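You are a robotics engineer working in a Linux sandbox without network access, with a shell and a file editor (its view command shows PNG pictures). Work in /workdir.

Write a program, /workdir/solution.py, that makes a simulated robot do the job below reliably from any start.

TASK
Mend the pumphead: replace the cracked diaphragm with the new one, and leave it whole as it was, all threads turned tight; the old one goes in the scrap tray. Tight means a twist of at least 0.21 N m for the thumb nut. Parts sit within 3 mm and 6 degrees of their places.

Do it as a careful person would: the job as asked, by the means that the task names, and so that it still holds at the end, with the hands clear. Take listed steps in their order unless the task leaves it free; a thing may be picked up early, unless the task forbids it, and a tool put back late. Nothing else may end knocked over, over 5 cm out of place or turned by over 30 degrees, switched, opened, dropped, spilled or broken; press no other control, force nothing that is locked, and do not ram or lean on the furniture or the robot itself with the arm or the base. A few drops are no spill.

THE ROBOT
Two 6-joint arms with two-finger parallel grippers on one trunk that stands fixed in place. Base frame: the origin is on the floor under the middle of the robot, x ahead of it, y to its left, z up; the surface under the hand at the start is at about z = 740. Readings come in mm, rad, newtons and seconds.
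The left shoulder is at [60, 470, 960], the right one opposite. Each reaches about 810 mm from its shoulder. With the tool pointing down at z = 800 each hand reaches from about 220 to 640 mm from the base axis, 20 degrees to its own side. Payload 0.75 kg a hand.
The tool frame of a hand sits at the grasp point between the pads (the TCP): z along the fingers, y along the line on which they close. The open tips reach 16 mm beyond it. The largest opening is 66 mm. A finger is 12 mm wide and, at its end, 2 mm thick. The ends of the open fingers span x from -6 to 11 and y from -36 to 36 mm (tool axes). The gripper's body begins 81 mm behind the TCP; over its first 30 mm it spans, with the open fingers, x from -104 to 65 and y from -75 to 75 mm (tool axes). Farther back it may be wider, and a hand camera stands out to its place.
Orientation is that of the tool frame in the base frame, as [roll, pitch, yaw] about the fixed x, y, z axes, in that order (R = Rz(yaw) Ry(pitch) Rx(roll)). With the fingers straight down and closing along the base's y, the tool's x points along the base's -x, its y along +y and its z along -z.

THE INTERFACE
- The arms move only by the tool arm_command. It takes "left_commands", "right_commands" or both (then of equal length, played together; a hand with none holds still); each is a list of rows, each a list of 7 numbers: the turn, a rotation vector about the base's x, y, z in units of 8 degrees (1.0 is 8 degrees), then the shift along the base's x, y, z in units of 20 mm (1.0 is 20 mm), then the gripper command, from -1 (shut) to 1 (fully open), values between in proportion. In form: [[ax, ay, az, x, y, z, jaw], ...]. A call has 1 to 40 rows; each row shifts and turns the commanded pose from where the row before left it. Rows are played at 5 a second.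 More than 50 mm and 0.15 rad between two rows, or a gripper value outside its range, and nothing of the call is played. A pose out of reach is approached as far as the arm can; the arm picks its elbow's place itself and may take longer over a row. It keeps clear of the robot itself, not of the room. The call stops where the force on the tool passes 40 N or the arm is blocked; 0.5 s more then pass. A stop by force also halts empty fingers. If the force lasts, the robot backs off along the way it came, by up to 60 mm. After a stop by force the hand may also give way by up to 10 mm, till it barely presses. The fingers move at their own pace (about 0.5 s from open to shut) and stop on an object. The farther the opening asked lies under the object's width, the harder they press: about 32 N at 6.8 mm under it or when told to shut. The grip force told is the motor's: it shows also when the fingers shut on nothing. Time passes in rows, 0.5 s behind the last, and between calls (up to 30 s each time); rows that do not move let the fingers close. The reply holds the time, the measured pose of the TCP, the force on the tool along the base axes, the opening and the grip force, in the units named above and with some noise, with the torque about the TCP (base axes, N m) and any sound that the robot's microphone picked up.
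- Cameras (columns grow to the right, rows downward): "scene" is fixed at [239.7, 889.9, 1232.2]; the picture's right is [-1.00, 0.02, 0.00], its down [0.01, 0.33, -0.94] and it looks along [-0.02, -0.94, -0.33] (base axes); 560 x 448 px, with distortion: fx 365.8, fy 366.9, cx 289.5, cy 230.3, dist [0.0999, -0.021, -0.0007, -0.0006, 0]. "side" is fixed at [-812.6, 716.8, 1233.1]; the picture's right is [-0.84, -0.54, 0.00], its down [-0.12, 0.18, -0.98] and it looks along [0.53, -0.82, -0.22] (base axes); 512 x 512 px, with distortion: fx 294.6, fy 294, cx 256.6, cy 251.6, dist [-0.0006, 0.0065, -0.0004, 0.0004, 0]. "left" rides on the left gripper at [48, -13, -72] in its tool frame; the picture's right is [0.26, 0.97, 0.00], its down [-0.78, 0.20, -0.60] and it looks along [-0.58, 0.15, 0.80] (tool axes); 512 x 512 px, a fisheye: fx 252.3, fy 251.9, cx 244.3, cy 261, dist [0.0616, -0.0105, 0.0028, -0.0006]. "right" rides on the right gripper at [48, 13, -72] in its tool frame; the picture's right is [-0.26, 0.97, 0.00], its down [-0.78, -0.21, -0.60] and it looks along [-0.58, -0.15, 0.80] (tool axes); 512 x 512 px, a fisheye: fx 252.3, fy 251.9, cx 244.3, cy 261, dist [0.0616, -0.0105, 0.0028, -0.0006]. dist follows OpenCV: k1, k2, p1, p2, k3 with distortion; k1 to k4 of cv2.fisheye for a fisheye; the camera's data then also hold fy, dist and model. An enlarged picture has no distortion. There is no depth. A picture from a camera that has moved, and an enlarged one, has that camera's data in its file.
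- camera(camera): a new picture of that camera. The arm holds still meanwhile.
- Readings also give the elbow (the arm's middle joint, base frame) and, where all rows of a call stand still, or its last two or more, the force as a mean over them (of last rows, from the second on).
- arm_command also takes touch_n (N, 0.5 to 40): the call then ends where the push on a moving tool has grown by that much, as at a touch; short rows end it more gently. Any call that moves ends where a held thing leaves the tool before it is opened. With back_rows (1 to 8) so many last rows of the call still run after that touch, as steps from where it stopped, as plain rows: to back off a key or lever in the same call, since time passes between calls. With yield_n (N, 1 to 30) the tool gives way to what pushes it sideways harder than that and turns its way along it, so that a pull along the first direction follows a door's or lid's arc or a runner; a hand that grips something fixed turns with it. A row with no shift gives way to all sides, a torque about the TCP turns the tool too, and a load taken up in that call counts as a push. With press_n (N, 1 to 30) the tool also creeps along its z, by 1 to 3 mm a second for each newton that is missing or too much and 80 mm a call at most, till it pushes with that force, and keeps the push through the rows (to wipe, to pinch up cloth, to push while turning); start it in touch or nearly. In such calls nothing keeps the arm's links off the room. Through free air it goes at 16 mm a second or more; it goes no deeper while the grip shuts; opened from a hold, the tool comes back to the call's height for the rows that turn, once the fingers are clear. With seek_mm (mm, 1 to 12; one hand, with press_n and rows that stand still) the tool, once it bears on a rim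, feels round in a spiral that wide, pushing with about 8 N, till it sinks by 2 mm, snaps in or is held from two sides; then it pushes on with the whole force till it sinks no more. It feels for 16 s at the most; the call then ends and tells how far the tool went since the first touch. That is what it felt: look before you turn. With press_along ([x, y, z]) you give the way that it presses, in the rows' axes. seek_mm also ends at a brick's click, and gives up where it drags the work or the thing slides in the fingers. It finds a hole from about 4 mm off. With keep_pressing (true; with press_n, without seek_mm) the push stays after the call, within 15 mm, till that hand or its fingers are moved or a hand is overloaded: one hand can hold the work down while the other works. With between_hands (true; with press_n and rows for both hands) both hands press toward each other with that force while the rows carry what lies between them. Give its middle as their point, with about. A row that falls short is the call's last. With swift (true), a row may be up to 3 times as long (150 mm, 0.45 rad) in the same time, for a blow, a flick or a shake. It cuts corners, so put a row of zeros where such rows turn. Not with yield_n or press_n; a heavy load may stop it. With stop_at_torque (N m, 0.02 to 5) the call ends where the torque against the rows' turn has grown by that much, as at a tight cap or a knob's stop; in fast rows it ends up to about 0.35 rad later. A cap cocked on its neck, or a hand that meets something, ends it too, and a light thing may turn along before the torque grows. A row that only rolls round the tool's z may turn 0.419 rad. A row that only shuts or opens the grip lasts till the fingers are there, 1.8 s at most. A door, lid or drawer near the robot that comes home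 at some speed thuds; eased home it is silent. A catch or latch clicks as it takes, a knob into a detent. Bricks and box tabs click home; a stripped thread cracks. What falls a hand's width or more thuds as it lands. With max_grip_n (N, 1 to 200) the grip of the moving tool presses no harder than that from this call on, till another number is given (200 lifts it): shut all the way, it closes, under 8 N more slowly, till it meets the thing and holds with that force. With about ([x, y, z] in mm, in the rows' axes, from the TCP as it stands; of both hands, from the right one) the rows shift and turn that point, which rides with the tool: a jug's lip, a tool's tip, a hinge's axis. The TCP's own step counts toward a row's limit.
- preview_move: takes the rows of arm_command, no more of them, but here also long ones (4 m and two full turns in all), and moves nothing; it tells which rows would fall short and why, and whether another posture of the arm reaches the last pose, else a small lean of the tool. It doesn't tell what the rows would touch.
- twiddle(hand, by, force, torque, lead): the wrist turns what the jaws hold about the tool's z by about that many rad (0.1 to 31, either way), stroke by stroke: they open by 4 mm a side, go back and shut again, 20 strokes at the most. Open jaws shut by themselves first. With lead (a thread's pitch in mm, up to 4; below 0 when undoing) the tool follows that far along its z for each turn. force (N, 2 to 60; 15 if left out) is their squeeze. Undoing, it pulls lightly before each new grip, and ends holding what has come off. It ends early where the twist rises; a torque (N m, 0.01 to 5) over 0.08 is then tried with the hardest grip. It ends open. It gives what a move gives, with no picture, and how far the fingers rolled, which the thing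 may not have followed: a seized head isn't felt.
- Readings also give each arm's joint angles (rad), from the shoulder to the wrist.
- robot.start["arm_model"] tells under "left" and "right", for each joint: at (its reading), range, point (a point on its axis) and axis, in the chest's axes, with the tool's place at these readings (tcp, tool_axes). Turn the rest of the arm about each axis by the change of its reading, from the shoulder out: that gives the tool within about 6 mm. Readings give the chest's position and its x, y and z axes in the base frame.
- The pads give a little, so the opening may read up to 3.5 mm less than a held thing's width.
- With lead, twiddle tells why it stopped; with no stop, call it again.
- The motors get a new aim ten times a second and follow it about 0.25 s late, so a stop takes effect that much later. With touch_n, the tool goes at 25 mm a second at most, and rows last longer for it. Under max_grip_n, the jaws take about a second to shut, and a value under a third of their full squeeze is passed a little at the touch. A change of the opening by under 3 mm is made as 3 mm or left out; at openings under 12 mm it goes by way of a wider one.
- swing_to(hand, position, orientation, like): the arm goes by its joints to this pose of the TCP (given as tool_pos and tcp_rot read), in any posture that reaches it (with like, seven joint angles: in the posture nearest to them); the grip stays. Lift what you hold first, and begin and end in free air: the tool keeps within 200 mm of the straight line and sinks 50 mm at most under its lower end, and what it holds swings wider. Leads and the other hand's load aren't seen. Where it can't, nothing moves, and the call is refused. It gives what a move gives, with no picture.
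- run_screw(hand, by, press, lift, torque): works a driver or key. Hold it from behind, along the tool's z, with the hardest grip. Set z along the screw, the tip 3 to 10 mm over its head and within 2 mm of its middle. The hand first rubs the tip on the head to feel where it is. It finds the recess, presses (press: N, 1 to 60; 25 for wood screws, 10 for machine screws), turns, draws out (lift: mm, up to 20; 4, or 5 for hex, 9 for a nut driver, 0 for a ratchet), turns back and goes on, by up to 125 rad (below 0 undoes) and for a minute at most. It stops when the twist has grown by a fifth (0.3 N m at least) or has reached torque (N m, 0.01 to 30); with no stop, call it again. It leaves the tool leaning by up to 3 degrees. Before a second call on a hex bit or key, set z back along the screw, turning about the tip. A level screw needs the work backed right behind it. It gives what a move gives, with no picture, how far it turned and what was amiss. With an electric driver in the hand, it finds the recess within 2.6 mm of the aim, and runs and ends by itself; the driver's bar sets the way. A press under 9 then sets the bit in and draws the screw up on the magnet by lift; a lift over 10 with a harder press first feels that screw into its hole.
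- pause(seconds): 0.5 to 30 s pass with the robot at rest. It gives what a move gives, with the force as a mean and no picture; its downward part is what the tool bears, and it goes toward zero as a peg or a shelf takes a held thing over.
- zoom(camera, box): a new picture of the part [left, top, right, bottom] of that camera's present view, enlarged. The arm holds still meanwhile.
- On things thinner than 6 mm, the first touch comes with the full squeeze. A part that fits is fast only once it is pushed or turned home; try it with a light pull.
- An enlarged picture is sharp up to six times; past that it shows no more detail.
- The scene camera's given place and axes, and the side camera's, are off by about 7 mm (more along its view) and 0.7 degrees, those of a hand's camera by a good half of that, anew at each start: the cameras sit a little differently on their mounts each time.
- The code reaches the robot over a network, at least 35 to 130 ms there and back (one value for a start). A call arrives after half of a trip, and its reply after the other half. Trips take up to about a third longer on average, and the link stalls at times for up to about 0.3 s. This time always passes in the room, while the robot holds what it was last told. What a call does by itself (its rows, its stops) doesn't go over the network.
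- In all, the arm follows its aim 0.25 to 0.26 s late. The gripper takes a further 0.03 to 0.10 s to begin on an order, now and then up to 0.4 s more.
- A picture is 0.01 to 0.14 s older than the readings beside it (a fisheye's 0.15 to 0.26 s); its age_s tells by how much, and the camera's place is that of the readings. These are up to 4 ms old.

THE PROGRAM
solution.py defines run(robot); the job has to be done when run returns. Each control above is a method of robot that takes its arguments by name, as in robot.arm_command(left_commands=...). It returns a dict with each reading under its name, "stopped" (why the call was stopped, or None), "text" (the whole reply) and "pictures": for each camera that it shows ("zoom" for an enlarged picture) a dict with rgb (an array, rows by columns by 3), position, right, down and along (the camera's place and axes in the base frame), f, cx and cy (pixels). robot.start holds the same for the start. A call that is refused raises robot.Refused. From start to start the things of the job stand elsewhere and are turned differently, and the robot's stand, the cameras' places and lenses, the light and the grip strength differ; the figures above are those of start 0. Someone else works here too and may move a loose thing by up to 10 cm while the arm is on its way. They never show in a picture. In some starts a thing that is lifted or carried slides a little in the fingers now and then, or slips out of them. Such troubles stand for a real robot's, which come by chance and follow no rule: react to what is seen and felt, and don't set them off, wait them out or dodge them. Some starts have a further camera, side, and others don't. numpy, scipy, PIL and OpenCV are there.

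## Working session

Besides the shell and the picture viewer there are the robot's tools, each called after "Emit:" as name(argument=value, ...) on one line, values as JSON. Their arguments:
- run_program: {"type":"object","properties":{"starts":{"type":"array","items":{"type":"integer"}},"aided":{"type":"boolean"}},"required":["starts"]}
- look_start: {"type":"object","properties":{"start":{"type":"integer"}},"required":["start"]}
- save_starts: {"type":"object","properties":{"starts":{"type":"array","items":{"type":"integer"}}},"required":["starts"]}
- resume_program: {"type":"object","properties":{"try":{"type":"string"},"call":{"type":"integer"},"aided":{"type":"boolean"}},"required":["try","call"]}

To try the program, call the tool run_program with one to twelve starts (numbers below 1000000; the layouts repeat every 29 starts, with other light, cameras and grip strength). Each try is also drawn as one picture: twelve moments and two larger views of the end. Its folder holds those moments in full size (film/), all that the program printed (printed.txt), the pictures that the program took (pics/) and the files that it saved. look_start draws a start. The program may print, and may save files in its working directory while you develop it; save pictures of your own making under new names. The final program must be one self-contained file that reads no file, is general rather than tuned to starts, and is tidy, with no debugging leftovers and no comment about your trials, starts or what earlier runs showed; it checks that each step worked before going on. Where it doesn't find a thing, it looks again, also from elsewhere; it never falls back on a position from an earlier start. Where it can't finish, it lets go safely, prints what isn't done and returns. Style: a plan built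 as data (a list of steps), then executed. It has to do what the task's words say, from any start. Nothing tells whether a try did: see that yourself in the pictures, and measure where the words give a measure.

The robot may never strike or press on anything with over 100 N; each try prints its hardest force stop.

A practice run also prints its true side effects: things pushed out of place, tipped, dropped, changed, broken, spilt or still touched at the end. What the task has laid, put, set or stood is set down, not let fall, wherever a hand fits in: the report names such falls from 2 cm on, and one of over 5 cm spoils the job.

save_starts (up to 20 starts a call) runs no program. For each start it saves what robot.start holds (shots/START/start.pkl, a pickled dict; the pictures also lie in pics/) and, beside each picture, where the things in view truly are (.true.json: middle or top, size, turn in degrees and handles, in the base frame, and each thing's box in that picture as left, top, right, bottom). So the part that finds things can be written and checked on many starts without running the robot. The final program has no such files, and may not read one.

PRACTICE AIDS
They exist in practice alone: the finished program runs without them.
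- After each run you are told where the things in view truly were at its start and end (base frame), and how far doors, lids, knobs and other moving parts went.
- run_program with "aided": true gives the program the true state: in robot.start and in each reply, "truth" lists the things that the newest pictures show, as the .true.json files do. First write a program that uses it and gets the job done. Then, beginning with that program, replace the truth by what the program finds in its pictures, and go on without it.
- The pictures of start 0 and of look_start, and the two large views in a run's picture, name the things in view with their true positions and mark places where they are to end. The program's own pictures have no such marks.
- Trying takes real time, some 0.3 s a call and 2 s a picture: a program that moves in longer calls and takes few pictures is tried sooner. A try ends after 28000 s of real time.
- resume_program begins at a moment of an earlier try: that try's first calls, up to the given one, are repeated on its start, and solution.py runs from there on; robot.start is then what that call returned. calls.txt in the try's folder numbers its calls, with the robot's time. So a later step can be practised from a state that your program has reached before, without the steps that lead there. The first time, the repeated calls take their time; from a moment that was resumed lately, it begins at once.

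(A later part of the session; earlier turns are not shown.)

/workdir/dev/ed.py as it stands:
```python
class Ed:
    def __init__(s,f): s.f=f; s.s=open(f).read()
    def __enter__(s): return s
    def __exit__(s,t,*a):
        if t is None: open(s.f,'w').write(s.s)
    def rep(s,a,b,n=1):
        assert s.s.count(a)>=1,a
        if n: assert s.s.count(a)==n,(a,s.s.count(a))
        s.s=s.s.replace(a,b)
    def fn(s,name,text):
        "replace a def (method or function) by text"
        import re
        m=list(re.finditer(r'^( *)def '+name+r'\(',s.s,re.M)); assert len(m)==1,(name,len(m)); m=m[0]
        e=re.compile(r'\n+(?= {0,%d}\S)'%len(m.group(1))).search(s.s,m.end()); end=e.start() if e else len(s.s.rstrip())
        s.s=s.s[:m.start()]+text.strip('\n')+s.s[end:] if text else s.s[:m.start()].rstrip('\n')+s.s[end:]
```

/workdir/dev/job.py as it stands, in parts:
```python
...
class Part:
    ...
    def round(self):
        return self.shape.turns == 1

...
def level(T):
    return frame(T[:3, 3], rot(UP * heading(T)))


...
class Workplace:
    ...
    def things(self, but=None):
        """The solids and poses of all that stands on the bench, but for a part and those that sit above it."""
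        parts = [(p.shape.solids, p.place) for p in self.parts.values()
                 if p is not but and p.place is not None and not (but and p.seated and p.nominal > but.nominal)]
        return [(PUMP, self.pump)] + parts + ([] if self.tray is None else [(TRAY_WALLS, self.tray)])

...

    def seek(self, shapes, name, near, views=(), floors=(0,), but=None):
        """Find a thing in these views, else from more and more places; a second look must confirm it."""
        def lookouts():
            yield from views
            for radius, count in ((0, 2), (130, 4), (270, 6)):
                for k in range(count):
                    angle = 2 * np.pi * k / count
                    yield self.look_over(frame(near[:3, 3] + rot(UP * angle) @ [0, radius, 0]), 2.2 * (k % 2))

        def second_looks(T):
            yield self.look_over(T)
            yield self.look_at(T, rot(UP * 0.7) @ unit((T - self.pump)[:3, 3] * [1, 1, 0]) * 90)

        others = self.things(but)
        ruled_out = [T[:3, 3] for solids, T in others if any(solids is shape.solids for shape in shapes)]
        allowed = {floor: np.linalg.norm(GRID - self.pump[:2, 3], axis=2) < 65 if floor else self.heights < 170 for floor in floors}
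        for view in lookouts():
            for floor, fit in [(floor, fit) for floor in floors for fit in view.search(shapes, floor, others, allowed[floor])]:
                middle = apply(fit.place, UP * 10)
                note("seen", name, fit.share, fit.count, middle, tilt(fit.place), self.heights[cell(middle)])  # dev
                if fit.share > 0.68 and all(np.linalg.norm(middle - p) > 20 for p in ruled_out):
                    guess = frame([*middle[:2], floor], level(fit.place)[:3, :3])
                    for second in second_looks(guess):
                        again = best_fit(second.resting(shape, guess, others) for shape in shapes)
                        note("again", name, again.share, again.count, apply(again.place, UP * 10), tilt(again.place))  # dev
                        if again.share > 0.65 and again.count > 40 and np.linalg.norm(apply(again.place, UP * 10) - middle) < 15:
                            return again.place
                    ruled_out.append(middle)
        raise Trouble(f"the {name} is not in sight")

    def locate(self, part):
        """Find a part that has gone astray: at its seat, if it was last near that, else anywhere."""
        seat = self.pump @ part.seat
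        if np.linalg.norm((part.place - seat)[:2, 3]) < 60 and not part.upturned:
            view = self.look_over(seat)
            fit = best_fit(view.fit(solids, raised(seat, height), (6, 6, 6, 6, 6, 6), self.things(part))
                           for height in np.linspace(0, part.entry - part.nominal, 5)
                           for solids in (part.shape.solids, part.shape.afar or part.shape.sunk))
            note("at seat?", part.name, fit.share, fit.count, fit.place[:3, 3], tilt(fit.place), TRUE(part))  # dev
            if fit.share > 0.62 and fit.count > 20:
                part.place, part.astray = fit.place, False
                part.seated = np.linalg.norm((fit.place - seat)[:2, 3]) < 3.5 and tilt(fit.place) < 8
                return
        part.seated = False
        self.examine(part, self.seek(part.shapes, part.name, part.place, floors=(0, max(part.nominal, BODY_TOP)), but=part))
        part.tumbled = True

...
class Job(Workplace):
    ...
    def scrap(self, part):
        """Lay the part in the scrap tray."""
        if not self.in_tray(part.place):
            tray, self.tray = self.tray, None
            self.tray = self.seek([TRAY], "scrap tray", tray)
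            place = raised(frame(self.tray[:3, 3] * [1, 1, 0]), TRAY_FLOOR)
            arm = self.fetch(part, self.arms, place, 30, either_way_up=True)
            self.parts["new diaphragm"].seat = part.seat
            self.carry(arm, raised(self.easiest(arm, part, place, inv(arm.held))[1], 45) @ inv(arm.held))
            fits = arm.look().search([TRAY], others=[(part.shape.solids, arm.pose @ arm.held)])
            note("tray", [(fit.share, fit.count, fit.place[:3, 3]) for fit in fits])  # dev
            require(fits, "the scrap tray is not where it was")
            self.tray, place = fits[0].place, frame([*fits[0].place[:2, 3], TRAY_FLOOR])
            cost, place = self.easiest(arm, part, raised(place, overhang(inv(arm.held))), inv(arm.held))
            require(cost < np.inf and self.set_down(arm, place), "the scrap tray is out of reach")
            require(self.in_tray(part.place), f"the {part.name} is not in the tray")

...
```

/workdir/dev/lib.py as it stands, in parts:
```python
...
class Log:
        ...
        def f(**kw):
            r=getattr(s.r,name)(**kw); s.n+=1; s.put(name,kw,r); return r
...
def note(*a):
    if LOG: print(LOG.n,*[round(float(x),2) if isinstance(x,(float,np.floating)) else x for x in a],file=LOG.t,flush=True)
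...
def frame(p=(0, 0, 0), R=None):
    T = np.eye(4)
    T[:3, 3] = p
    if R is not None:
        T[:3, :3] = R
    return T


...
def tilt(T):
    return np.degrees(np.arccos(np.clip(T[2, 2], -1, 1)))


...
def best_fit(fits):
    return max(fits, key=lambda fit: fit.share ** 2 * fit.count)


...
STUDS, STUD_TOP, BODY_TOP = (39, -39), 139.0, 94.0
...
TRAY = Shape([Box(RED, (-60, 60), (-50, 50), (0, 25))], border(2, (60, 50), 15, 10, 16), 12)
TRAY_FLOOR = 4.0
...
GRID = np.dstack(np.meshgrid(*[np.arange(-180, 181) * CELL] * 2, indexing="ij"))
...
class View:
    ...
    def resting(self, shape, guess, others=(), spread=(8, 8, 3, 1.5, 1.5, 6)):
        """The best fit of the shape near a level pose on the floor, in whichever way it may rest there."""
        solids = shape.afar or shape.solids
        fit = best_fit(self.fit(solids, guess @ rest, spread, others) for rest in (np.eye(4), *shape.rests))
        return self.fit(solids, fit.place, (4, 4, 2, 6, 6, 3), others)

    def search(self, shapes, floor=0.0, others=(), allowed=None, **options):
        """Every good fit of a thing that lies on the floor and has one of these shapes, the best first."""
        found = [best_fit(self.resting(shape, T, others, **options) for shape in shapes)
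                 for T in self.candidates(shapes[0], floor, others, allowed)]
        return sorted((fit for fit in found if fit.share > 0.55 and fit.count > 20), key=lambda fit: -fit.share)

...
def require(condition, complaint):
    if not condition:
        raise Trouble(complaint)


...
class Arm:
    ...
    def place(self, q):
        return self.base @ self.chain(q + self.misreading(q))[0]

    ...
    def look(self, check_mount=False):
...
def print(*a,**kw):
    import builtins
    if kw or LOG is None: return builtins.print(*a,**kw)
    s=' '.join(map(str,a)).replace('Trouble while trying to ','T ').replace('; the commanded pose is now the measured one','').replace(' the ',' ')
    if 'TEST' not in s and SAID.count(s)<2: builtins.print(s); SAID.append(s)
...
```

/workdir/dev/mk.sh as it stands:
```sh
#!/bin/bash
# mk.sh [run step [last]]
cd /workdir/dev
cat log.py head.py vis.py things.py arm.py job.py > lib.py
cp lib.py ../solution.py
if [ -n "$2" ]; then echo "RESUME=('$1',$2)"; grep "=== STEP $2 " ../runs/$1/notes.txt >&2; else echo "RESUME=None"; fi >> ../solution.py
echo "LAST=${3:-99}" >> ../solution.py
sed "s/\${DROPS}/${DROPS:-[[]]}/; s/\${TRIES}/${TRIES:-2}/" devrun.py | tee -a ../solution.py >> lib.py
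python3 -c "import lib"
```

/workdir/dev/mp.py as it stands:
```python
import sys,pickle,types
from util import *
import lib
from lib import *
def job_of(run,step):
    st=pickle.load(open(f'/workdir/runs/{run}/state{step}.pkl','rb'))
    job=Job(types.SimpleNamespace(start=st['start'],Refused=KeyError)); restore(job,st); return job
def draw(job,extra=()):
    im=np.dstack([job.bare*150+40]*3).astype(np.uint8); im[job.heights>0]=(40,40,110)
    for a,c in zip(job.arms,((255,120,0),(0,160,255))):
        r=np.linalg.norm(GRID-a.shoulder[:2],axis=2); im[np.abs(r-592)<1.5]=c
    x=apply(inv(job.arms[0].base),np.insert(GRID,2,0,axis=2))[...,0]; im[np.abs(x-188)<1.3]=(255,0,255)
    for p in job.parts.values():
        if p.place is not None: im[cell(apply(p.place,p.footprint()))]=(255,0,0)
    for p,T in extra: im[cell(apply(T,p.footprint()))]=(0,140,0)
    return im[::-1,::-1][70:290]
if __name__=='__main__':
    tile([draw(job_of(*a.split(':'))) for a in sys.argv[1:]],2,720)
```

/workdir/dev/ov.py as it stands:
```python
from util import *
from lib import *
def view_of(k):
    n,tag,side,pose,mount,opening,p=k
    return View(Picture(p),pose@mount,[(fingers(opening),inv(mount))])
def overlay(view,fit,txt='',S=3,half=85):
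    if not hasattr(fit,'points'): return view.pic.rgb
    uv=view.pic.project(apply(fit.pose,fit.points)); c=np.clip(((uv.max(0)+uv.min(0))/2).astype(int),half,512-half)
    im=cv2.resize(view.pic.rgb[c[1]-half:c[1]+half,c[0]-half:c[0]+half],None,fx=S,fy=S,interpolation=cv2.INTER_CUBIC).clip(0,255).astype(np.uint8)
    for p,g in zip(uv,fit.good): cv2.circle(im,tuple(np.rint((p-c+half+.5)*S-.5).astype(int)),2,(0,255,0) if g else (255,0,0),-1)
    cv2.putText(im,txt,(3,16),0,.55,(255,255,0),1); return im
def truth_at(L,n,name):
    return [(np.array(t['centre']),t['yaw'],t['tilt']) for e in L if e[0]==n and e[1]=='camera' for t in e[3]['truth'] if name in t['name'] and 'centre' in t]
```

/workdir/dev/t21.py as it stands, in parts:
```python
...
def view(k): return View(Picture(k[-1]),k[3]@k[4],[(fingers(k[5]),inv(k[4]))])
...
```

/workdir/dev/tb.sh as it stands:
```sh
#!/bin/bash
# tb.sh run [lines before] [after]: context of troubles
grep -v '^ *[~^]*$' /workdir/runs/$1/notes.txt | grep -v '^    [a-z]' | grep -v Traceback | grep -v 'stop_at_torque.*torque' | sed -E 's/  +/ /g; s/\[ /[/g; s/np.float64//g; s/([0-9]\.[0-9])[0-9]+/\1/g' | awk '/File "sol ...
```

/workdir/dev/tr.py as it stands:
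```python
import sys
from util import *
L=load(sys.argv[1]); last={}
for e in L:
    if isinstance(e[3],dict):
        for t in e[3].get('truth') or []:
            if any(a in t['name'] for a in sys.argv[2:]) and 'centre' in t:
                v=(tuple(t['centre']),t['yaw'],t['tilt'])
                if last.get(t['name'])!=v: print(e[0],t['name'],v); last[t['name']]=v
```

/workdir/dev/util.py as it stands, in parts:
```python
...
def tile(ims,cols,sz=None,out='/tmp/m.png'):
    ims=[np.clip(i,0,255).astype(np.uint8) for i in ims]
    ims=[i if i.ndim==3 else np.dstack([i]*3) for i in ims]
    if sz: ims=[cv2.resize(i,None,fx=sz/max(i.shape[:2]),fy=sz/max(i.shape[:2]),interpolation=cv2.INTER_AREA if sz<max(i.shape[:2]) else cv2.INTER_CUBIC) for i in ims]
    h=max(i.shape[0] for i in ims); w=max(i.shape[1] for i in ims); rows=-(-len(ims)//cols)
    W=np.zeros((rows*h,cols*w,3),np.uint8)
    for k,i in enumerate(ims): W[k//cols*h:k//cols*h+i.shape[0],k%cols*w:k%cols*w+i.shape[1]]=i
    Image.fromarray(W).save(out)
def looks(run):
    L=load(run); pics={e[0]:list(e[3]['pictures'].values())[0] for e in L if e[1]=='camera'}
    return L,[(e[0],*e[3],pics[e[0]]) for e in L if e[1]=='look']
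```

```bash
cd /workdir/dev; cat > p12.py <<'E'
from ed import Ed
with Ed('job.py') as e:
    e.rep('''            fits = arm.look().search([TRAY], others=[(part.shape.solids, arm.pose @ arm.held)])
            note("tray", [(fit.share, fit.count, fit.place[:3, 3]) for fit in fits])  # dev
            require(fits, "the scrap tray is not where it was")
            self.tray, place = fits[0].place, frame([*fits[0].place[:2, 3], TRAY_FLOOR])
''','''            view, held = arm.look(), [(part.shape.solids, arm.pose @ arm.held)]
            fit = best_fit([view.resting(TRAY, level(self.tray), held), *view.search([TRAY], others=held)])
            note("tray", fit.share, fit.count, fit.place[:3, 3])  # dev
            require(fit.share > 0.55 and fit.count > 40, "the scrap tray is not where it was")
            self.tray, place = fit.place, frame([*fit.place[:2, 3], TRAY_FLOOR])
''')
    e.rep('''    def seek(self, shapes, name, near, views=(), floors=(0,), but=None):
''','''    def floors(self, part):
        """The heights at which a thing may lie, with their cells of the grid; a lost part may lie on other things."""
        tops = []
        if part:
            tops = [(max(part.nominal, BODY_TOP), self.pump)] + [
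                (p.place[2, 3] + p.height, p.place) for p in self.parts.values()
                if not (p is part or p.round or p.seated or p.place is None)]
        return [(0, self.heights < 170)] + [(top, np.linalg.norm(GRID - T[:2, 3], axis=2) < 65) for top, T in tops]

    def seek(self, shapes, name, near, views=(), but=None):
''')
    e.rep('''        allowed = {floor: np.linalg.norm(GRID - self.pump[:2, 3], axis=2) < 65 if floor else self.heights < 170 for floor in floors}
''','')
    e.rep('''[(floor, fit) for floor in floors for fit in view.search(shapes, floor, others, allowed[floor])]''','''[(z, fit) for z, cells in self.floors(but) for fit in view.search(shapes, z, others, cells)]''')
    e.rep(''', floors=(0, max(part.nominal, BODY_TOP)), but=part))''',''', but=part))''')
E
python3 p12.py; TRIES=8 ./mk.sh; cat > t81.py <<'E'
from ov import *
from mp import job_of
for run,name,a,b in (('034_start22','cracked diaphragm',431,470),('034_start10','new diaphragm',556,600),('034_start4','valve plate',365,440)):
    L,K=looks(run); job=job_of(run,99); part=job.parts[name]; print(run,[(n,p.place is not None and np.round(p.place[:3,3]),p.upturned) for n,p in job.parts.items()])
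    ims=[]
    for k in K:
        if a<=k[0]<=b and 'look_over' in k[1]:
            v=view_of(k); oth=job.things(part)
            print(k[0],[(round(z),round(f.share,2),f.count,np.round(f.place[:3,3]),round(tilt(f.place))) for z,c in job.floors(part) for f in v.search(part.shapes,z,oth,c)])
            ims.append(v.pic.rgb)
    tile(ims[:6],3,500,f'/tmp/{run}.png')
E
python3 t81.py | sed 's/np.float64//g; s/np.int64//g; s/array//g'
```

```text
034_start22 [('motor-side nut', ([-109., -200.,   -1.]), False), ('outer nut', ([-120., -280.,   -0.]), False), ('head cover', ([-98., -26.,  -1.]), False), ('valve plate', ([-117., -379.,   -1.]), False), ('cracked diaphragm', ([-74.,  -6., 108.]), False), ('new diaphragm', ([-111.,   66.,    3.]), False)]
433 [(15, (0.86), (100), ([-76.,  -5.,  16.]), 22)]
436 [(15, (0.65), (74), ([-75.,  -4.,  16.]), 26)]
441 []
446 [(15, (0.69), (66), ([-74.,  -3.,  16.]), 23)]
449 []
452 []
457 []
460 [(15, (0.63), (64), ([-73.,  -3.,  18.]), 27)]
465 [(15, (0.7), (69), ([-76.,  -6.,  17.]), 26)]
468 []
034_start10 [('motor-side nut', ([-121., -162.,    0.]), False), ('outer nut', ([  1., 100.,  -1.]), False), ('head cover', ([131.,  49.,   0.]), False), ('valve plate', ([-101.,   29.,    1.]), True), ('cracked diaphragm', ([  10., -234.,    5.]), False), ('new diaphragm', ([-79.,  10.,  85.]), False)]
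558 [(21, (0.66), (58), ([-82.,  -2.,  19.]), 0)]
561 [(21, (0.74), (70), ([-81.,  -5.,  18.]), 3)]
564 [(21, (0.62), (22), ([-110.,   53.,   24.]), 25)]
567 [(21, (0.82), (40), ([-88.,  -5.,  21.]), 3)]
573 [(21, (0.6), (31), ([-84., -11.,  20.]), 2)]
578 [(21, (0.68), (29), ([-85.,   3.,  20.]), 27)]
581 []
584 []
589 []
592 [(21, (0.59), (32), ([-91., -18.,  23.]), 24)]
595 []
600 [(21, (0.61), (42), ([-106.,   53.,   23.]), 26)]
034_start4 [('motor-side nut', ([121., -48.,  -3.]), False), ('outer nut', ([102.,  89.,   0.]), False), ('head cover', ([-78., 100.,   9.]), False), ('valve plate', ([-59.,  62., 137.]), False), ('cracked diaphragm', ([ 0.,  0., 81.]), False), ('new diaphragm', ([-117.,  102.,    1.]), False)]
376 []
379 []
382 []
385 []
388 []
391 []
394 []
397 [(0, (0.57), (132), ([-229.,   13.,    8.]), 17)]
400 []
403 [(0, (0.58), (106), ([-71., 398.,   8.]), 21)]
406 []
411 [(0, (0.6), (116), ([-229., -263.,    9.]), 18)]
416 []
419 [(0, (0.59), (118), ([-47., 544.,   7.]), 19)]
426 []
429 []
432 []
435 []
438 []
```

Emit:
run_program(starts=[48,51,52,57,58,59,60,62,63,64], aided=true)

```text
start 48: the program ran to its end; ended at 1364 s after 694 calls; force stops 0; side effects: dp cover on the floor; picture: runs/035_start48/film.png
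truly, at the start (base frame, mm): new diaphragm middle [327.0, -7.0, 752.0], turned 133.0 degrees; valve plate middle [432.0, -80.0, 844.0], turned -90.0 degrees; head cover middle [432.0, -80.0, 862.0], turned -90.0 degrees; thumb nut middle [432.0, -41.0, 878.0], turned -90.0 degrees; thumb nut middle [432.0, -119.0, 878.0], turned -90.0 degrees; scrap tray top [442.0, -315.0, 744.0], turned 90.0 degrees; scrap tray middle [442.0, -315.0, 752.0], turned -90.0 degrees; cold pack middle [402.0, -490.0, 748.0], turned -95.0 degrees; spare pump middle [432.0, -120.0, 810.0], turned -90.0 degrees; sample case middle [512.0, -490.0, 749.0], turned -86.0 degrees; spares block middle [432.0, 90.0, 748.0], turned -90.0 degrees; brown mailer left inner wall middle [419.0, -606.0, 741.0], turned to 0.0 degrees (shut 90.0, open 0.0); blue lead middle [359.0, 273.0, 743.0]; blue plug middle [453.0, 249.0, 746.0], turned 90.0 degrees; brown mailer left wall top middle [419.0, -640.0, 741.0], turned to 0.0 degrees (shut 90.0, open 0.0)
truly, at the end (base frame, mm): new diaphragm middle [327.0, -7.0, 752.0], turned 133.0 degrees; valve plate middle [433.0, -80.0, 844.0], turned -90.0 degrees; head cover middle [387.0, -249.0, 8.0], turned 151.0 degrees; thumb nut middle [321.0, -300.0, 748.0], turned 165.0 degrees; thumb nut middle [552.0, -219.0, 748.0], turned 166.0 degrees; scrap tray top [442.0, -315.0, 744.0], turned 90.0 degrees; blue lead middle [359.0, 368.0, 743.0]; cold pack middle [402.0, -490.0, 748.0], turned -95.0 degrees; blue plug middle [453.0, 391.0, 746.0], turned 90.0 degrees; blue plug middle [453.0, 438.0, 746.0], turned 90.0 degrees; blue plug middle [453.0, 344.0, 746.0], turned 90.0 degrees; blue lead middle [359.0, 273.0, 743.0]; scrap tray middle [442.0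, -315.0, 752.0], turned -90.0 degrees; blue plug middle [453.0, 296.0, 746.0], turned 90.0 degrees; blue plug middle [453.0, 249.0, 746.0], turned 90.0 degrees; sample case middle [512.0, -490.0, 749.0], turned -86.0 degrees
truly, parts that move: brown mailer left inner wall turns from 90 (shut) to 0 (open) degrees: 0 at the start, 0 to 0 on the way, 0 at the end; brown mailer left wall top turns from 90 (shut) to 0 (open) degrees: 0 at the start, 0 to 0 on the way, 0 at the end; brown mailer left front ear turns from 90 (shut) to 0 (open) degrees: -0 at the start, -0 to -0 on the way, -0 at the end; brown mailer left outer wall turns from 90 (shut) to 0 (open) degrees: -0 at the start, -0 to -0 on the way, -0 at the end
T lift off head cover: stopped in row 6 (right hand): held thing left tool.
T lift off head cover: head cover is not in sight.
T lift off head cover: head cover is not in sight.
GAVE UP lift off head cover

start 51: the program ran to its end; ended at 1447 s after 834 calls; force stops 0; side effects: none; picture: runs/035_start51/film.png
truly, at the start (base frame, mm): new diaphragm middle [371.0, -14.0, 752.0], turned -121.0 degrees; valve plate middle [482.0, -80.0, 844.0], turned -90.0 degrees; head cover middle [482.0, -80.0, 862.0], turned -90.0 degrees; thumb nut middle [482.0, -41.0, 878.0], turned -90.0 degrees; thumb nut middle [482.0, -119.0, 878.0], turned -90.0 degrees; scrap tray top [492.0, -315.0, 744.0], turned 90.0 degrees; spare pump middle [482.0, -120.0, 810.0], turned -90.0 degrees; scrap tray middle [492.0, -315.0, 752.0], turned -90.0 degrees; spares block middle [482.0, 90.0, 748.0], turned -90.0 degrees; blue lead middle [409.0, 273.0, 743.0]; blue plug middle [503.0, 249.0, 746.0], turned 90.0 degrees; cold pack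 middle [452.0, -490.0, 748.0], turned -95.0 degrees; leaflet middle [710.0, -114.0, 873.0], turned -81.0 degrees; blue plug middle [503.0, 296.0, 746.0], turned 90.0 degrees; sample case middle [562.0, -490.0, 749.0], turned -86.0 degrees; blue lead middle [409.0, 368.0, 743.0]
truly, at the end (base frame, mm): new diaphragm middle [482.0, -80.0, 833.0], turned -151.0 degrees; valve plate middle [482.0, -79.0, 844.0], turned -90.0 degrees; head cover middle [482.0, -79.0, 862.0], turned -90.0 degrees; thumb nut middle [482.0, -41.0, 878.0], turned 108.0 degrees; thumb nut middle [482.0, -119.0, 878.0], turned 110.0 degrees; cracked diaphragm middle [493.0, -315.0, 756.0], turned 90.0 degrees; scrap tray top [492.0, -315.0, 744.0], turned 90.0 degrees; blue lead middle [409.0, 368.0, 743.0]; cold pack middle [452.0, -490.0, 748.0], turned -95.0 degrees; blue lead middle [409.0, 273.0, 743.0]; scrap tray middle [492.0, -315.0, 752.0], turned -90.0 degrees; blue plug middle [503.0, 344.0, 746.0], turned 90.0 degrees; blue plug middle [503.0, 296.0, 746.0], turned 90.0 degrees; blue plug middle [503.0, 249.0, 746.0], turned 90.0 degrees; sample case middle [562.0, -490.0, 749.0], turned -86.0 degrees; brown mailer left inner wall middle [469.0, -606.0, 741.0], turned to 0.0 degrees (shut 90.0, open 0.0)
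truly, parts that move: brown mailer left inner wall turns from 90 (shut) to 0 (open) degrees: 0 at the start, 0 to 0 on the way, 0 at the end; brown mailer left wall top turns from 90 (shut) to 0 (open) degrees: 0 at the start, 0 to 0 on the way, 0 at the end; brown mailer left front ear turns from 90 (shut) to 0 (open) degrees: -0 at the start, -0 to -0 on the way, -0 at the end; brown mailer left outer wall turns from 90 (shut) to 0 (open) degrees: -0 at the start, -0 to -0 on the way, -0 at the end; brown mailer left back ear turns from 90 (shut) to 0 (open) degrees: 0 at the start, 0 to 0 on the way, 0 at the end
T unscrew outer nut: stopped in row 5 (right hand): held thing left tool.
DONE

start 52: the program ran to its end; ended at 1364 s after 772 calls; force stops 0; side effects: none; picture: runs/035_start52/film.png
truly, at the start (base frame, mm): new diaphragm middle [318.0, 309.0, 752.0], turned -92.0 degrees; valve plate middle [382.0, 70.0, 844.0], turned -90.0 degrees; head cover middle [382.0, 70.0, 862.0], turned -90.0 degrees; thumb nut middle [382.0, 109.0, 878.0], turned -90.0 degrees; thumb nut middle [382.0, 31.0, 878.0], turned -90.0 degrees; scrap tray top [392.0, -165.0, 744.0], turned 90.0 degrees; spare pump middle [382.0, 30.0, 810.0], turned -90.0 degrees; spares block middle [382.0, 240.0, 748.0], turned -90.0 degrees; scrap tray middle [392.0, -165.0, 752.0], turned -90.0 degrees; blue plug middle [403.0, 399.0, 746.0], turned 90.0 degrees; blue plug middle [403.0, 446.0, 746.0], turned 90.0 degrees; blue lead middle [309.0, 423.0, 743.0]; blue plug middle [403.0, 494.0, 746.0], turned 90.0 degrees; blue plug middle [403.0, 541.0, 746.0], turned 90.0 degrees; blue lead middle [309.0, 518.0, 743.0]; cold pack middle [352.0, -340.0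, 748.0], turned -95.0 degrees
truly, at the end (base frame, mm): new diaphragm middle [381.0, 70.0, 833.0], turned -92.0 degrees; valve plate middle [381.0, 69.0, 844.0], turned -90.0 degrees; head cover middle [382.0, 70.0, 862.0], turned -90.0 degrees; thumb nut middle [381.0, 109.0, 878.0], turned -13.0 degrees; thumb nut middle [382.0, 31.0, 878.0], turned -5.0 degrees; cracked diaphragm middle [393.0, -164.0, 756.0], turned -104.0 degrees; scrap tray top [392.0, -165.0, 744.0], turned 90.0 degrees; blue lead middle [309.0, 423.0, 743.0]; cold pack middle [352.0, -340.0, 748.0], turned -95.0 degrees; blue plug middle [403.0, 399.0, 746.0], turned 90.0 degrees; blue plug middle [403.0, 446.0, 746.0], turned 90.0 degrees; brown mailer left inner wall middle [369.0, -456.0, 741.0], turned to 0.0 degrees (shut 90.0, open 0.0); brown mailer left wall top middle [369.0, -490.0, 741.0], turned to 0.0 degrees (shut 90.0, open 0.0); blue plug middle [403.0, 494.0, 746.0], turned 90.0 degrees; blue lead middle [309.0, 518.0, 743.0]; sample case middle [462.0, -340.0, 749.0], turned -86.0 degrees
truly, parts that move: brown mailer left inner wall turns from 90 (shut) to 0 (open) degrees: 0 at the start, 0 to 0 on the way, 0 at the end; brown mailer left wall top turns from 90 (shut) to 0 (open) degrees: 0 at the start, 0 to 0 on the way, 0 at the end; brown mailer left outer wall turns from 90 (shut) to 0 (open) degrees: -0 at the start, -0 to -0 on the way, -0 at the end; brown mailer left front ear turns from 90 (shut) to 0 (open) degrees: -0 at the start, -0 to -0 on the way, -0 at the end; brown mailer left back ear turns from 90 (shut) to 0 (open) degrees: 0 at the start, 0 to 0 on the way, 0 at the end
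DONE

start 57: the program ran to its end; ended at 1536 s after 862 calls; force stops 0; side effects: none; picture: runs/035_start57/film.png
truly, at the start (base frame, mm): new diaphragm middle [305.0, 289.0, 752.0], turned -45.0 degrees; valve plate middle [332.0, 20.0, 844.0], turned -90.0 degrees; head cover middle [332.0, 20.0, 862.0], turned -90.0 degrees; thumb nut middle [332.0, 59.0, 878.0], turned -90.0 degrees; thumb nut middle [332.0, -19.0, 878.0], turned -90.0 degrees; scrap tray top [342.0, -215.0, 744.0], turned 90.0 degrees; spares block middle [332.0, 190.0, 748.0], turned -90.0 degrees; spare pump middle [332.0, -20.0, 810.0], turned -90.0 degrees; blue plug middle [353.0, 349.0, 746.0], turned 90.0 degrees; blue lead middle [259.0, 373.0, 743.0]; leaflet middle [545.0, -51.0, 873.0], turned -90.0 degrees; blue plug middle [353.0, 396.0, 746.0], turned 90.0 degrees; scrap tray middle [342.0, -215.0, 752.0], turned -90.0 degrees; blue plug middle [353.0, 444.0, 746.0], turned 90.0 degrees; blue lead middle [259.0, 468.0, 743.0]; blue plug middle [353.0, 491.0, 746.0], turned 90.0 degrees
truly, at the end (base frame, mm): valve plate middle [331.0, 20.0, 844.0], turned -90.0 degrees; head cover middle [332.0, 20.0, 862.0], turned -90.0 degrees; thumb nut middle [332.0, 59.0, 878.0], turned -16.0 degrees; thumb nut middle [332.0, -19.0, 878.0], turned -16.0 degrees; cracked diaphragm middle [343.0, -214.0, 756.0], turned -60.0 degrees; scrap tray top [342.0, -215.0, 744.0], turned 90.0 degrees; cold pack middle [302.0, -390.0, 748.0], turned -95.0 degrees; blue plug middle [353.0, 396.0, 746.0], turned 90.0 degrees; blue plug middle [353.0, 444.0, 746.0], turned 90.0 degrees; blue plug middle [353.0, 349.0, 746.0], turned 90.0 degrees; sample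 case middle [412.0, -390.0, 749.0], turned -86.0 degrees; blue plug middle [353.0, 491.0, 746.0], turned 90.0 degrees; blue lead middle [259.0, 373.0, 743.0]; blue lead middle [259.0, 468.0, 743.0]; brown mailer left inner wall middle [319.0, -506.0, 741.0], turned to 0.0 degrees (shut 90.0, open 0.0); blue plug middle [353.0, 538.0, 746.0], turned 90.0 degrees
truly, parts that move: brown mailer left inner wall turns from 90 (shut) to 0 (open) degrees: 0 at the start, 0 to 0 on the way, 0 at the end; brown mailer left wall top turns from 90 (shut) to 0 (open) degrees: 0 at the start, 0 to 0 on the way, 0 at the end; brown mailer left outer wall turns from 90 (shut) to 0 (open) degrees: -0 at the start, -0 to -0 on the way, -0 at the end; brown mailer left back ear turns from 90 (shut) to 0 (open) degrees: 0 at the start, 0 to 0 on the way, 0 at the end; brown mailer left front ear turns from 90 (shut) to 0 (open) degrees: -0 at the start, -0 to -0 on the way, -0 at the end
T put in new diaphragm: new diaphragm is not where it was.
DONE

start 58: the program ran to its end; ended at 1552 s after 892 calls; force stops 0; side effects: none; picture: runs/035_start58/film.png
truly, at the start (base frame, mm): new diaphragm middle [480.0, 184.0, 752.0], turned -29.0 degrees; valve plate middle [482.0, -80.0, 844.0], turned -90.0 degrees; head cover middle [482.0, -80.0, 862.0], turned -90.0 degrees; thumb nut middle [482.0, -41.0, 878.0], turned -90.0 degrees; thumb nut middle [482.0, -119.0, 878.0], turned -90.0 degrees; scrap tray top [492.0, -315.0, 744.0], turned 90.0 degrees; spare pump middle [482.0, -120.0, 810.0], turned -90.0 degrees; spares block middle [482.0, 90.0, 748.0], turned -90.0 degrees; scrap tray middle [492.0, -315.0, 752.0], turned -90.0 degrees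; blue lead middle [409.0, 273.0, 743.0]; blue plug middle [503.0, 249.0, 746.0], turned 90.0 degrees; blue plug middle [503.0, 296.0, 746.0], turned 90.0 degrees; blue lead middle [409.0, 368.0, 743.0]; cold pack middle [452.0, -490.0, 748.0], turned -95.0 degrees; blue plug middle [503.0, 344.0, 746.0], turned 90.0 degrees; blue plug middle [503.0, 391.0, 746.0], turned 90.0 degrees
truly, at the end (base frame, mm): new diaphragm middle [482.0, -80.0, 833.0], turned -89.0 degrees; valve plate middle [483.0, -80.0, 844.0], turned -90.0 degrees; head cover middle [482.0, -81.0, 862.0], turned -89.0 degrees; thumb nut middle [482.0, -41.0, 878.0], turned 18.0 degrees; thumb nut middle [482.0, -119.0, 878.0], turned -66.0 degrees; cracked diaphragm middle [496.0, -314.0, 756.0], turned 90.0 degrees; scrap tray top [492.0, -315.0, 744.0], turned 90.0 degrees; blue lead middle [409.0, 368.0, 743.0]; cold pack middle [452.0, -490.0, 748.0], turned -95.0 degrees; blue lead middle [409.0, 273.0, 743.0]; blue plug middle [503.0, 391.0, 746.0], turned 90.0 degrees; blue plug middle [503.0, 438.0, 746.0], turned 90.0 degrees; scrap tray middle [492.0, -315.0, 752.0], turned -90.0 degrees; blue plug middle [503.0, 344.0, 746.0], turned 90.0 degrees; blue plug middle [503.0, 296.0, 746.0], turned 90.0 degrees; blue plug middle [503.0, 249.0, 746.0], turned 90.0 degrees
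truly, parts that move: brown mailer left inner wall turns from 90 (shut) to 0 (open) degrees: 0 at the start, 0 to 0 on the way, 0 at the end; brown mailer left wall top turns from 90 (shut) to 0 (open) degrees: 0 at the start, 0 to 0 on the way, 0 at the end; brown mailer left front ear turns from 90 (shut) to 0 (open) degrees: -0 at the start, -0 to -0 on the way, -0 at the end; brown mailer left outer wall turns from 90 (shut) to 0 (open) degrees: -0 at the start, -0 to -0 on the way, -0 at the end; brown mailer left back ear turns from 90 (shut) to 0 (open) degrees: 0 at the start, 0 to 0 on the way, 0 at the end
T screw on outer nut: outer nut slipped out of fingers.
T screw on motor-side nut: motor-side nut is not where it was.
DONE

start 59: the program ran to its end; ended at 1399 s after 798 calls; force stops 0; side effects: none; picture: runs/035_start59/film.png
truly, at the start (base frame, mm): new diaphragm middle [273.0, 304.0, 752.0], turned 156.0 degrees; valve plate middle [332.0, 20.0, 844.0], turned -90.0 degrees; head cover middle [332.0, 20.0, 862.0], turned -90.0 degrees; thumb nut middle [332.0, 59.0, 878.0], turned -90.0 degrees; thumb nut middle [332.0, -19.0, 878.0], turned -90.0 degrees; scrap tray top [342.0, -215.0, 744.0], turned 90.0 degrees; spare pump middle [332.0, -20.0, 810.0], turned -90.0 degrees; spares block middle [332.0, 190.0, 748.0], turned -90.0 degrees; scrap tray middle [342.0, -215.0, 752.0], turned -90.0 degrees; blue plug middle [353.0, 350.0, 746.0], turned 90.0 degrees; leaflet middle [597.0, 117.0, 873.0], turned -103.0 degrees; blue lead middle [258.0, 373.0, 743.0]; blue plug middle [353.0, 396.0, 746.0], turned 90.0 degrees; blue plug middle [353.0, 445.0, 746.0], turned 90.0 degrees; cold pack middle [302.0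, -390.0, 748.0], turned -95.0 degrees; sample case middle [412.0, -390.0, 749.0], turned -86.0 degrees
truly, at the end (base frame, mm): new diaphragm middle [332.0, 21.0, 833.0], turned 171.0 degrees; valve plate middle [332.0, 20.0, 844.0], turned -90.0 degrees; head cover middle [333.0, 20.0, 862.0], turned -90.0 degrees; thumb nut middle [332.0, 59.0, 878.0], turned -21.0 degrees; thumb nut middle [332.0, -19.0, 878.0], turned -4.0 degrees; cracked diaphragm middle [344.0, -215.0, 756.0], turned -60.0 degrees; scrap tray top [342.0, -215.0, 744.0], turned 90.0 degrees; blue plug middle [353.0, 396.0, 746.0], turned 90.0 degrees; cold pack middle [302.0, -390.0, 748.0], turned -95.0 degrees; blue plug middle [353.0, 445.0, 746.0], turned 90.0 degrees; blue plug middle [353.0, 350.0, 746.0], turned 90.0 degrees; sample case middle [412.0, -390.0, 749.0], turned -86.0 degrees; blue lead middle [258.0, 373.0, 743.0]; blue plug middle [353.0, 491.0, 746.0], turned 90.0 degrees; blue lead middle [258.0, 468.0, 743.0]; brown mailer left inner wall middle [320.0, -506.0, 741.0], turned to 0.0 degrees (shut 90.0, open 0.0)
truly, parts that move: brown mailer left inner wall turns from 90 (shut) to 0 (open) degrees: 0 at the start, 0 to 0 on the way, 0 at the end; brown mailer left wall top turns from 90 (shut) to 0 (open) degrees: 0 at the start, 0 to 0 on the way, 0 at the end; brown mailer left outer wall turns from 90 (shut) to 0 (open) degrees: -0 at the start, -0 to -0 on the way, -0 at the end; brown mailer left back ear turns from 90 (shut) to 0 (open) degrees: 0 at the start, 0 to 0 on the way, 0 at the end; brown mailer left front ear turns from 90 (shut) to 0 (open) degrees: -0 at the start, -0 to -0 on the way, -0 at the end
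DONE

start 60: the program ran to its end; ended at 1364 s after 815 calls; force stops 0; side effects: none; picture: runs/035_start60/film.png
truly, at the start (base frame, mm): new diaphragm middle [425.0, 283.0, 752.0], turned -121.0 degrees; valve plate middle [382.0, 20.0, 844.0], turned -90.0 degrees; head cover middle [382.0, 20.0, 862.0], turned -90.0 degrees; thumb nut middle [382.0, 59.0, 878.0], turned -90.0 degrees; thumb nut middle [382.0, -19.0, 878.0], turned -90.0 degrees; scrap tray top [392.0, -215.0, 744.0], turned 90.0 degrees; spares block middle [382.0, 190.0, 748.0], turned -90.0 degrees; spare pump middle [382.0, -20.0, 810.0], turned -90.0 degrees; blue plug middle [403.0, 349.0, 746.0], turned 90.0 degrees; blue lead middle [309.0, 373.0, 743.0]; blue plug middle [403.0, 396.0, 746.0], turned 90.0 degrees; scrap tray middle [392.0, -215.0, 752.0], turned -90.0 degrees; blue plug middle [403.0, 444.0, 746.0], turned 90.0 degrees; blue lead middle [309.0, 468.0, 743.0]; leaflet middle [670.0, -2.0, 873.0], turned -101.0 degrees; blue plug middle [403.0, 491.0, 746.0], turned 90.0 degrees
truly, at the end (base frame, mm): new diaphragm middle [383.0, 19.0, 833.0], turned 105.0 degrees; valve plate middle [382.0, 20.0, 844.0], turned -90.0 degrees; head cover middle [383.0, 19.0, 862.0], turned -90.0 degrees; thumb nut middle [382.0, 59.0, 878.0], turned -11.0 degrees; thumb nut middle [382.0, -19.0, 878.0], turned 55.0 degrees; cracked diaphragm middle [395.0, -212.0, 757.0], turned -66.0 degrees; scrap tray top [392.0, -215.0, 744.0], turned 90.0 degrees; cold pack middle [352.0, -390.0, 748.0], turned -95.0 degrees; blue lead middle [309.0, 373.0, 743.0]; blue plug middle [403.0, 396.0, 746.0], turned 90.0 degrees; blue lead middle [309.0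, 468.0, 743.0]; blue plug middle [403.0, 349.0, 746.0], turned 90.0 degrees; blue plug middle [403.0, 444.0, 746.0], turned 90.0 degrees; blue plug middle [403.0, 491.0, 746.0], turned 90.0 degrees; sample case middle [462.0, -390.0, 749.0], turned -86.0 degrees; brown mailer left inner wall middle [369.0, -506.0, 741.0], turned to 0.0 degrees (shut 90.0, open 0.0)
truly, parts that move: brown mailer left inner wall turns from 90 (shut) to 0 (open) degrees: 0 at the start, 0 to 0 on the way, 0 at the end; brown mailer left wall top turns from 90 (shut) to 0 (open) degrees: 0 at the start, 0 to 0 on the way, 0 at the end; brown mailer left outer wall turns from 90 (shut) to 0 (open) degrees: -0 at the start, -0 to -0 on the way, -0 at the end; brown mailer left front ear turns from 90 (shut) to 0 (open) degrees: -0 at the start, -0 to -0 on the way, -0 at the end; brown mailer left back ear turns from 90 (shut) to 0 (open) degrees: 0 at the start, 0 to 0 on the way, 0 at the end
DONE

start 62: the program ran to its end; ended at 1314 s after 787 calls; force stops 0; side effects: none; picture: runs/035_start62/film.png
truly, at the start (base frame, mm): new diaphragm middle [315.0, 222.0, 752.0], turned 144.0 degrees; valve plate middle [432.0, 120.0, 844.0], turned -90.0 degrees; head cover middle [432.0, 120.0, 862.0], turned -90.0 degrees; thumb nut middle [432.0, 159.0, 878.0], turned -90.0 degrees; thumb nut middle [432.0, 81.0, 878.0], turned -90.0 degrees; scrap tray top [442.0, -115.0, 744.0], turned 90.0 degrees; scrap tray middle [442.0, -115.0, 752.0], turned -90.0 degrees; spare pump middle [432.0, 80.0, 810.0], turned -90.0 degrees; cold pack middle [402.0, -290.0, 748.0], turned -95.0 degrees; sample case middle [512.0, -290.0, 749.0], turned -86.0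 degrees; spares block middle [432.0, 290.0, 748.0], turned -90.0 degrees; brown mailer left inner wall middle [420.0, -406.0, 741.0], turned to 0.0 degrees (shut 90.0, open 0.0)
truly, at the end (base frame, mm): new diaphragm middle [433.0, 120.0, 833.0], turned 160.0 degrees; valve plate middle [433.0, 121.0, 844.0], turned -90.0 degrees; head cover middle [432.0, 121.0, 862.0], turned -90.0 degrees; thumb nut middle [432.0, 159.0, 878.0], turned -22.0 degrees; thumb nut middle [432.0, 81.0, 878.0], turned -110.0 degrees; cracked diaphragm middle [444.0, -113.0, 756.0], turned -97.0 degrees; scrap tray top [442.0, -115.0, 744.0], turned 90.0 degrees; blue lead middle [358.0, 473.0, 743.0]; brown mailer left front ear middle [331.0, -484.0, 741.0], turned to -0.0 degrees (shut 90.0, open 0.0); brown mailer left inner wall middle [420.0, -406.0, 741.0], turned to 0.0 degrees (shut 90.0, open 0.0); brown mailer left wall top middle [420.0, -440.0, 741.0], turned to 0.0 degrees (shut 90.0, open 0.0); cold pack middle [402.0, -290.0, 748.0], turned -95.0 degrees; blue plug middle [453.0, 450.0, 746.0], turned 90.0 degrees; brown mailer left outer wall middle [420.0, -475.0, 741.0], turned to -0.0 degrees (shut 90.0, open 0.0); spares block middle [432.0, 290.0, 748.0], turned -90.0 degrees; blue plug middle [453.0, 496.0, 746.0], turned 90.0 degrees
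truly, parts that move: brown mailer left inner wall turns from 90 (shut) to 0 (open) degrees: 0 at the start, 0 to 0 on the way, 0 at the end; brown mailer left front ear turns from 90 (shut) to 0 (open) degrees: -0 at the start, -0 to -0 on the way, -0 at the end; brown mailer left wall top turns from 90 (shut) to 0 (open) degrees: 0 at the start, 0 to 0 on the way, 0 at the end; brown mailer left outer wall turns from 90 (shut) to 0 (open) degrees: -0 at the start, -0 to -0 on the way, -0 at the end; brown mailer left back ear turns from 90 (shut) to 0 (open) degrees: 0 at the start, 0 to 0 on the way, 0 at the end; brown mailer front wall turns from 90 (shut) to 0 (open) degrees: 0 at the start, 0 to 0 on the way, 0 at the end
DONE

start 63: the program ran to its end; ended at 1363 s after 755 calls; force stops 0; side effects: none; picture: runs/035_start63/film.png
truly, at the start (base frame, mm): new diaphragm middle [327.0, -30.0, 752.0], turned -83.0 degrees; valve plate middle [432.0, -80.0, 844.0], turned -90.0 degrees; head cover middle [432.0, -80.0, 862.0], turned -90.0 degrees; thumb nut middle [432.0, -41.0, 878.0], turned -90.0 degrees; thumb nut middle [432.0, -119.0, 878.0], turned -90.0 degrees; scrap tray top [442.0, -315.0, 744.0], turned 90.0 degrees; spare pump middle [432.0, -120.0, 810.0], turned -90.0 degrees; spares block middle [432.0, 90.0, 748.0], turned -90.0 degrees; scrap tray middle [442.0, -315.0, 752.0], turned -90.0 degrees; blue lead middle [359.0, 273.0, 743.0]; blue plug middle [453.0, 249.0, 746.0], turned 90.0 degrees; cold pack middle [402.0, -490.0, 748.0], turned -95.0 degrees; blue plug middle [453.0, 296.0, 746.0], turned 90.0 degrees
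truly, at the end (base frame, mm): new diaphragm middle [432.0, -79.0, 833.0], turned -125.0 degrees; valve plate middle [432.0, -80.0, 844.0], turned -90.0 degrees; head cover middle [432.0, -79.0, 862.0], turned -90.0 degrees; thumb nut middle [432.0, -41.0, 878.0], turned -24.0 degrees; thumb nut middle [432.0, -119.0, 878.0], turned -18.0 degrees; cracked diaphragm middle [445.0, -314.0, 756.0], turned -90.0 degrees; scrap tray top [442.0, -315.0, 744.0], turned 90.0 degrees; blue lead middle [359.0, 368.0, 743.0]; cold pack middle [402.0, -490.0, 748.0], turned -95.0 degrees; blue plug middle [453.0, 391.0, 746.0], turned 90.0 degrees; blue plug middle [453.0, 344.0, 746.0], turned 90.0 degrees; blue lead middle [359.0, 273.0, 743.0]; scrap tray middle [442.0, -315.0, 752.0], turned -90.0 degrees; blue plug middle [453.0, 249.0, 746.0], turned 90.0 degrees; sample case middle [512.0, -490.0, 749.0], turned -86.0 degrees; brown mailer left inner wall middle [419.0, -606.0, 741.0], turned to 0.0 degrees (shut 90.0, open 0.0)
truly, parts that move: brown mailer left inner wall turns from 90 (shut) to 0 (open) degrees: 0 at the start, 0 to 0 on the way, 0 at the end; brown mailer left wall top turns from 90 (shut) to 0 (open) degrees: 0 at the start, 0 to 0 on the way, 0 at the end; brown mailer left front ear turns from 90 (shut) to 0 (open) degrees: -0 at the start, -0 to -0 on the way, -0 at the end; brown mailer left outer wall turns from 90 (shut) to 0 (open) degrees: -0 at the start, -0 to -0 on the way, -0 at the end
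T put in new diaphragm: new diaphragm is not where it was.
DONE

start 64: the program ran to its end; ended at 1465 s after 837 calls; force stops 0; side effects: none; picture: runs/035_start64/film.png
truly, at the start (base frame, mm): new diaphragm middle [345.0, 211.0, 752.0], turned 17.0 degrees; valve plate middle [382.0, -30.0, 844.0], turned -90.0 degrees; head cover middle [382.0, -30.0, 862.0], turned -90.0 degrees; thumb nut middle [382.0, 9.0, 878.0], turned -90.0 degrees; thumb nut middle [382.0, -69.0, 878.0], turned -90.0 degrees; scrap tray top [392.0, -265.0, 744.0], turned 90.0 degrees; spare pump middle [382.0, -70.0, 810.0], turned -90.0 degrees; scrap tray middle [392.0, -265.0, 752.0], turned -90.0 degrees; leaflet middle [586.0, -127.0, 873.0], turned -92.0 degrees; spares block middle [382.0, 140.0, 748.0], turned -90.0 degrees; cold pack middle [352.0, -440.0, 748.0], turned -95.0 degrees; sample case middle [462.0, -440.0, 749.0], turned -86.0 degrees; blue lead middle [309.0, 323.0, 743.0]; blue plug middle [403.0, 299.0, 746.0], turned 90.0 degrees; blue plug middle [403.0, 346.0, 746.0], turned 90.0 degrees
truly, at the end (base frame, mm): new diaphragm middle [383.0, -29.0, 833.0], turned -164.0 degrees; valve plate middle [382.0, -30.0, 844.0], turned -91.0 degrees; head cover middle [381.0, -31.0, 862.0], turned -90.0 degrees; thumb nut middle [382.0, 9.0, 878.0], turned -18.0 degrees; thumb nut middle [382.0, -69.0, 878.0], turned 81.0 degrees; cracked diaphragm middle [395.0, -262.0, 756.0], turned -75.0 degrees; scrap tray top [392.0, -265.0, 744.0], turned 90.0 degrees; cold pack middle [352.0, -440.0, 748.0], turned -95.0 degrees; blue lead middle [309.0, 418.0, 743.0]; blue plug middle [403.0, 394.0, 746.0], turned 90.0 degrees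; blue plug middle [403.0, 441.0, 746.0], turned 90.0 degrees; blue lead middle [309.0, 323.0, 743.0]; blue plug middle [403.0, 346.0, 746.0], turned 90.0 degrees; blue plug middle [403.0, 488.0, 746.0], turned 90.0 degrees; blue plug middle [403.0, 299.0, 746.0], turned 90.0 degrees; sample case middle [462.0, -440.0, 749.0], turned -86.0 degrees
truly, parts that move: brown mailer left inner wall turns from 90 (shut) to 0 (open) degrees: 0 at the start, 0 to 0 on the way, 0 at the end; brown mailer left wall top turns from 90 (shut) to 0 (open) degrees: 0 at the start, 0 to 0 on the way, 0 at the end; brown mailer left outer wall turns from 90 (shut) to 0 (open) degrees: -0 at the start, -0 to -0 on the way, -0 at the end; brown mailer left front ear turns from 90 (shut) to 0 (open) degrees: -0 at the start, -0 to -0 on the way, -0 at the end
DONE
```

```bash
cd /workdir/dev; ./tb.sh 035_start48 8 2 | head -30; python3 tr.py 035_start48 cover | tail; for s in 51 58 60 62 64; do grep -h " tight " ../runs/035_start$s/notes.txt | cut -c1-230; done
```

```text
265 === STEP 4 lift off head cover 484 24
265 choose head cover 1.3 ('right', 0, (0.6)) [0. 0. 114.]
269 sight head cover 0.9 160 [-0.1 0.0 114.4] 0.1 true [0 0 122] y-90 t0
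272 sight head cover 0.9 155 [-0.3 -0.0 114.1] 0.2 true [0 0 122] y-90 t0
283 sight head cover 0.9 122 [-0.2 0.6 114.5] 0.5 true [0 1 122] y-90 t0
288 held head cover 0.8 0.8 116 [-0. -0.0 -0. 0.0 0.0 -0. ] at [-0.2 1.0 146.3 ] 0.7 true [0 1 154] y-90 t0
288 spot head cover right 6.5 False [-120. -90. 0. 0. 0. 0.]
289 >> arm_command {} stopped in row 6 (right hand): the held thing left the tool; the commanded pose is now the measured one ['heard: thud, thud, thu
TROUBLE move follow send play :  stopped in row 6 (right hand): the held thing lef
298 check pump 0.7 374 [-0.7 0.2 0.7 0.2 0.3 -0.0]
301 at seat? head cover 0.0 12 [-1.9 -1.6 114.1] 1.3 true [-45 -169 -732] y151 t0
TROUBLE carry_out recover locate seek :  the head cover is not in sight
355 check pump 0.7 365 [-0.4 0.1 0.1 0.1 0.4 -0. ]
358 at seat? head cover 0.0 15 [-0.9 1.0 116.4] 0.6 true [-45 -169 -732] y151 t0
TROUBLE carry_out recover locate seek :  the head cover is not in sight
412 check pump 0.7 371 [-0.2 -0.0 0.1 0.1 0.3 -0.0]
415 at seat? head cover 0.0 15 [0.1 1.8 112.3] 2.4 true [-45 -169 -732] y151 t0
TROUBLE carry_out recover locate seek :  the head cover is not in sight
469 check pump 0.7 373 [-0.2 -0.0 0.1 0.1 0.4 0.0]
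472 at seat? head cover 0.0 12 [-1.4 -1.6 114.1] 2.7 true [-45 -169 -732] y151 t0
TROUBLE carry_out recover locate seek :  the head cover is not in sight
526 check pump 0.7 366 [-0.6 0.1 0.1 0.2 0.4 0.0]
529 at seat? head cover 0.0 17 [-0.4 2.0 115.1 ] 3.4 true [-45 -169 -732] y151 t0
TROUBLE carry_out recover locate seek :  the head cover is not in sight
583 check pump 0.7 372 [-0.2 0.1 0.4 0.1 0.3 0.0]
586 at seat? head cover 0.0 13 [-1.8 -1.4 114.2 ] 1.4 true [-45 -169 -732] y151 t0
TROUBLE carry_out recover locate seek :  the head cover is not in sight
640 check pump 0.7 372 [-0.1 -0.0 0.5 0.1 0.3 0.0]
643 at seat? head cover 0.0 16 [-0.7 0.7 113.3] 1.6 true [-45 -169 -732] y151 t0
TROUBLE carry_out recover locate seek :  the head cover is not in sight
0 head cover ((432.0, -80.0, 862.0), -90.0, 0)
281 head cover ((432.0, -79.0, 862.0), -90.0, 0)
284 head cover ((432.0, -79.0, 873.0), -90.0, 0)
285 head cover ((432.0, -79.0, 883.0), -90.0, 0)
286 head cover ((433.0, -79.0, 894.0), -90.0, 0)
287 head cover ((432.0, -79.0, 894.0), -90.0, 0)
289 head cover ((322.0, -247.0, 54.0), 150.0, 80)
290 head cover ((387.0, -249.0, 8.0), 151.0, 0)
697 tight [0.15 0.24 0.26 0.24 0.25 0.24 0.32 0.34 0.36] 44.93
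815 tight [0.15 0.23 0.23 0.26 0.3  0.34 0.38] 47.88
738 tight [0.17 0.21 0.22 0.25 0.29 0.34 0.3  0.36] 38.85
873 tight [0.18 0.26 0.3  0.32 0.37] 38.27
671 tight [0.16 0.16 0.25 0.24 0.24 0.28 0.32 0.35 0.36] 42.43
790 tight [0.16 0.17 0.12 0.18 0.23 0.27 0.3  0.34 0.35] 38.84
641 tight [0.2  0.27 0.29 0.33 0.35 0.38] 46.38
765 tight [0.18 0.15 0.15 0.11 0.12 0.12 0.22 0.26 0.25 0.3  0.31 0.33 0.35 0.4 ] 43.36
695 tight [0.18 0.22 0.26 0.33 0.32 0.37] 44.16
814 tight [0.16 0.16 0.19 0.21 0.29 0.28 0.27 0.35 0.36 0.42] 47.16
```

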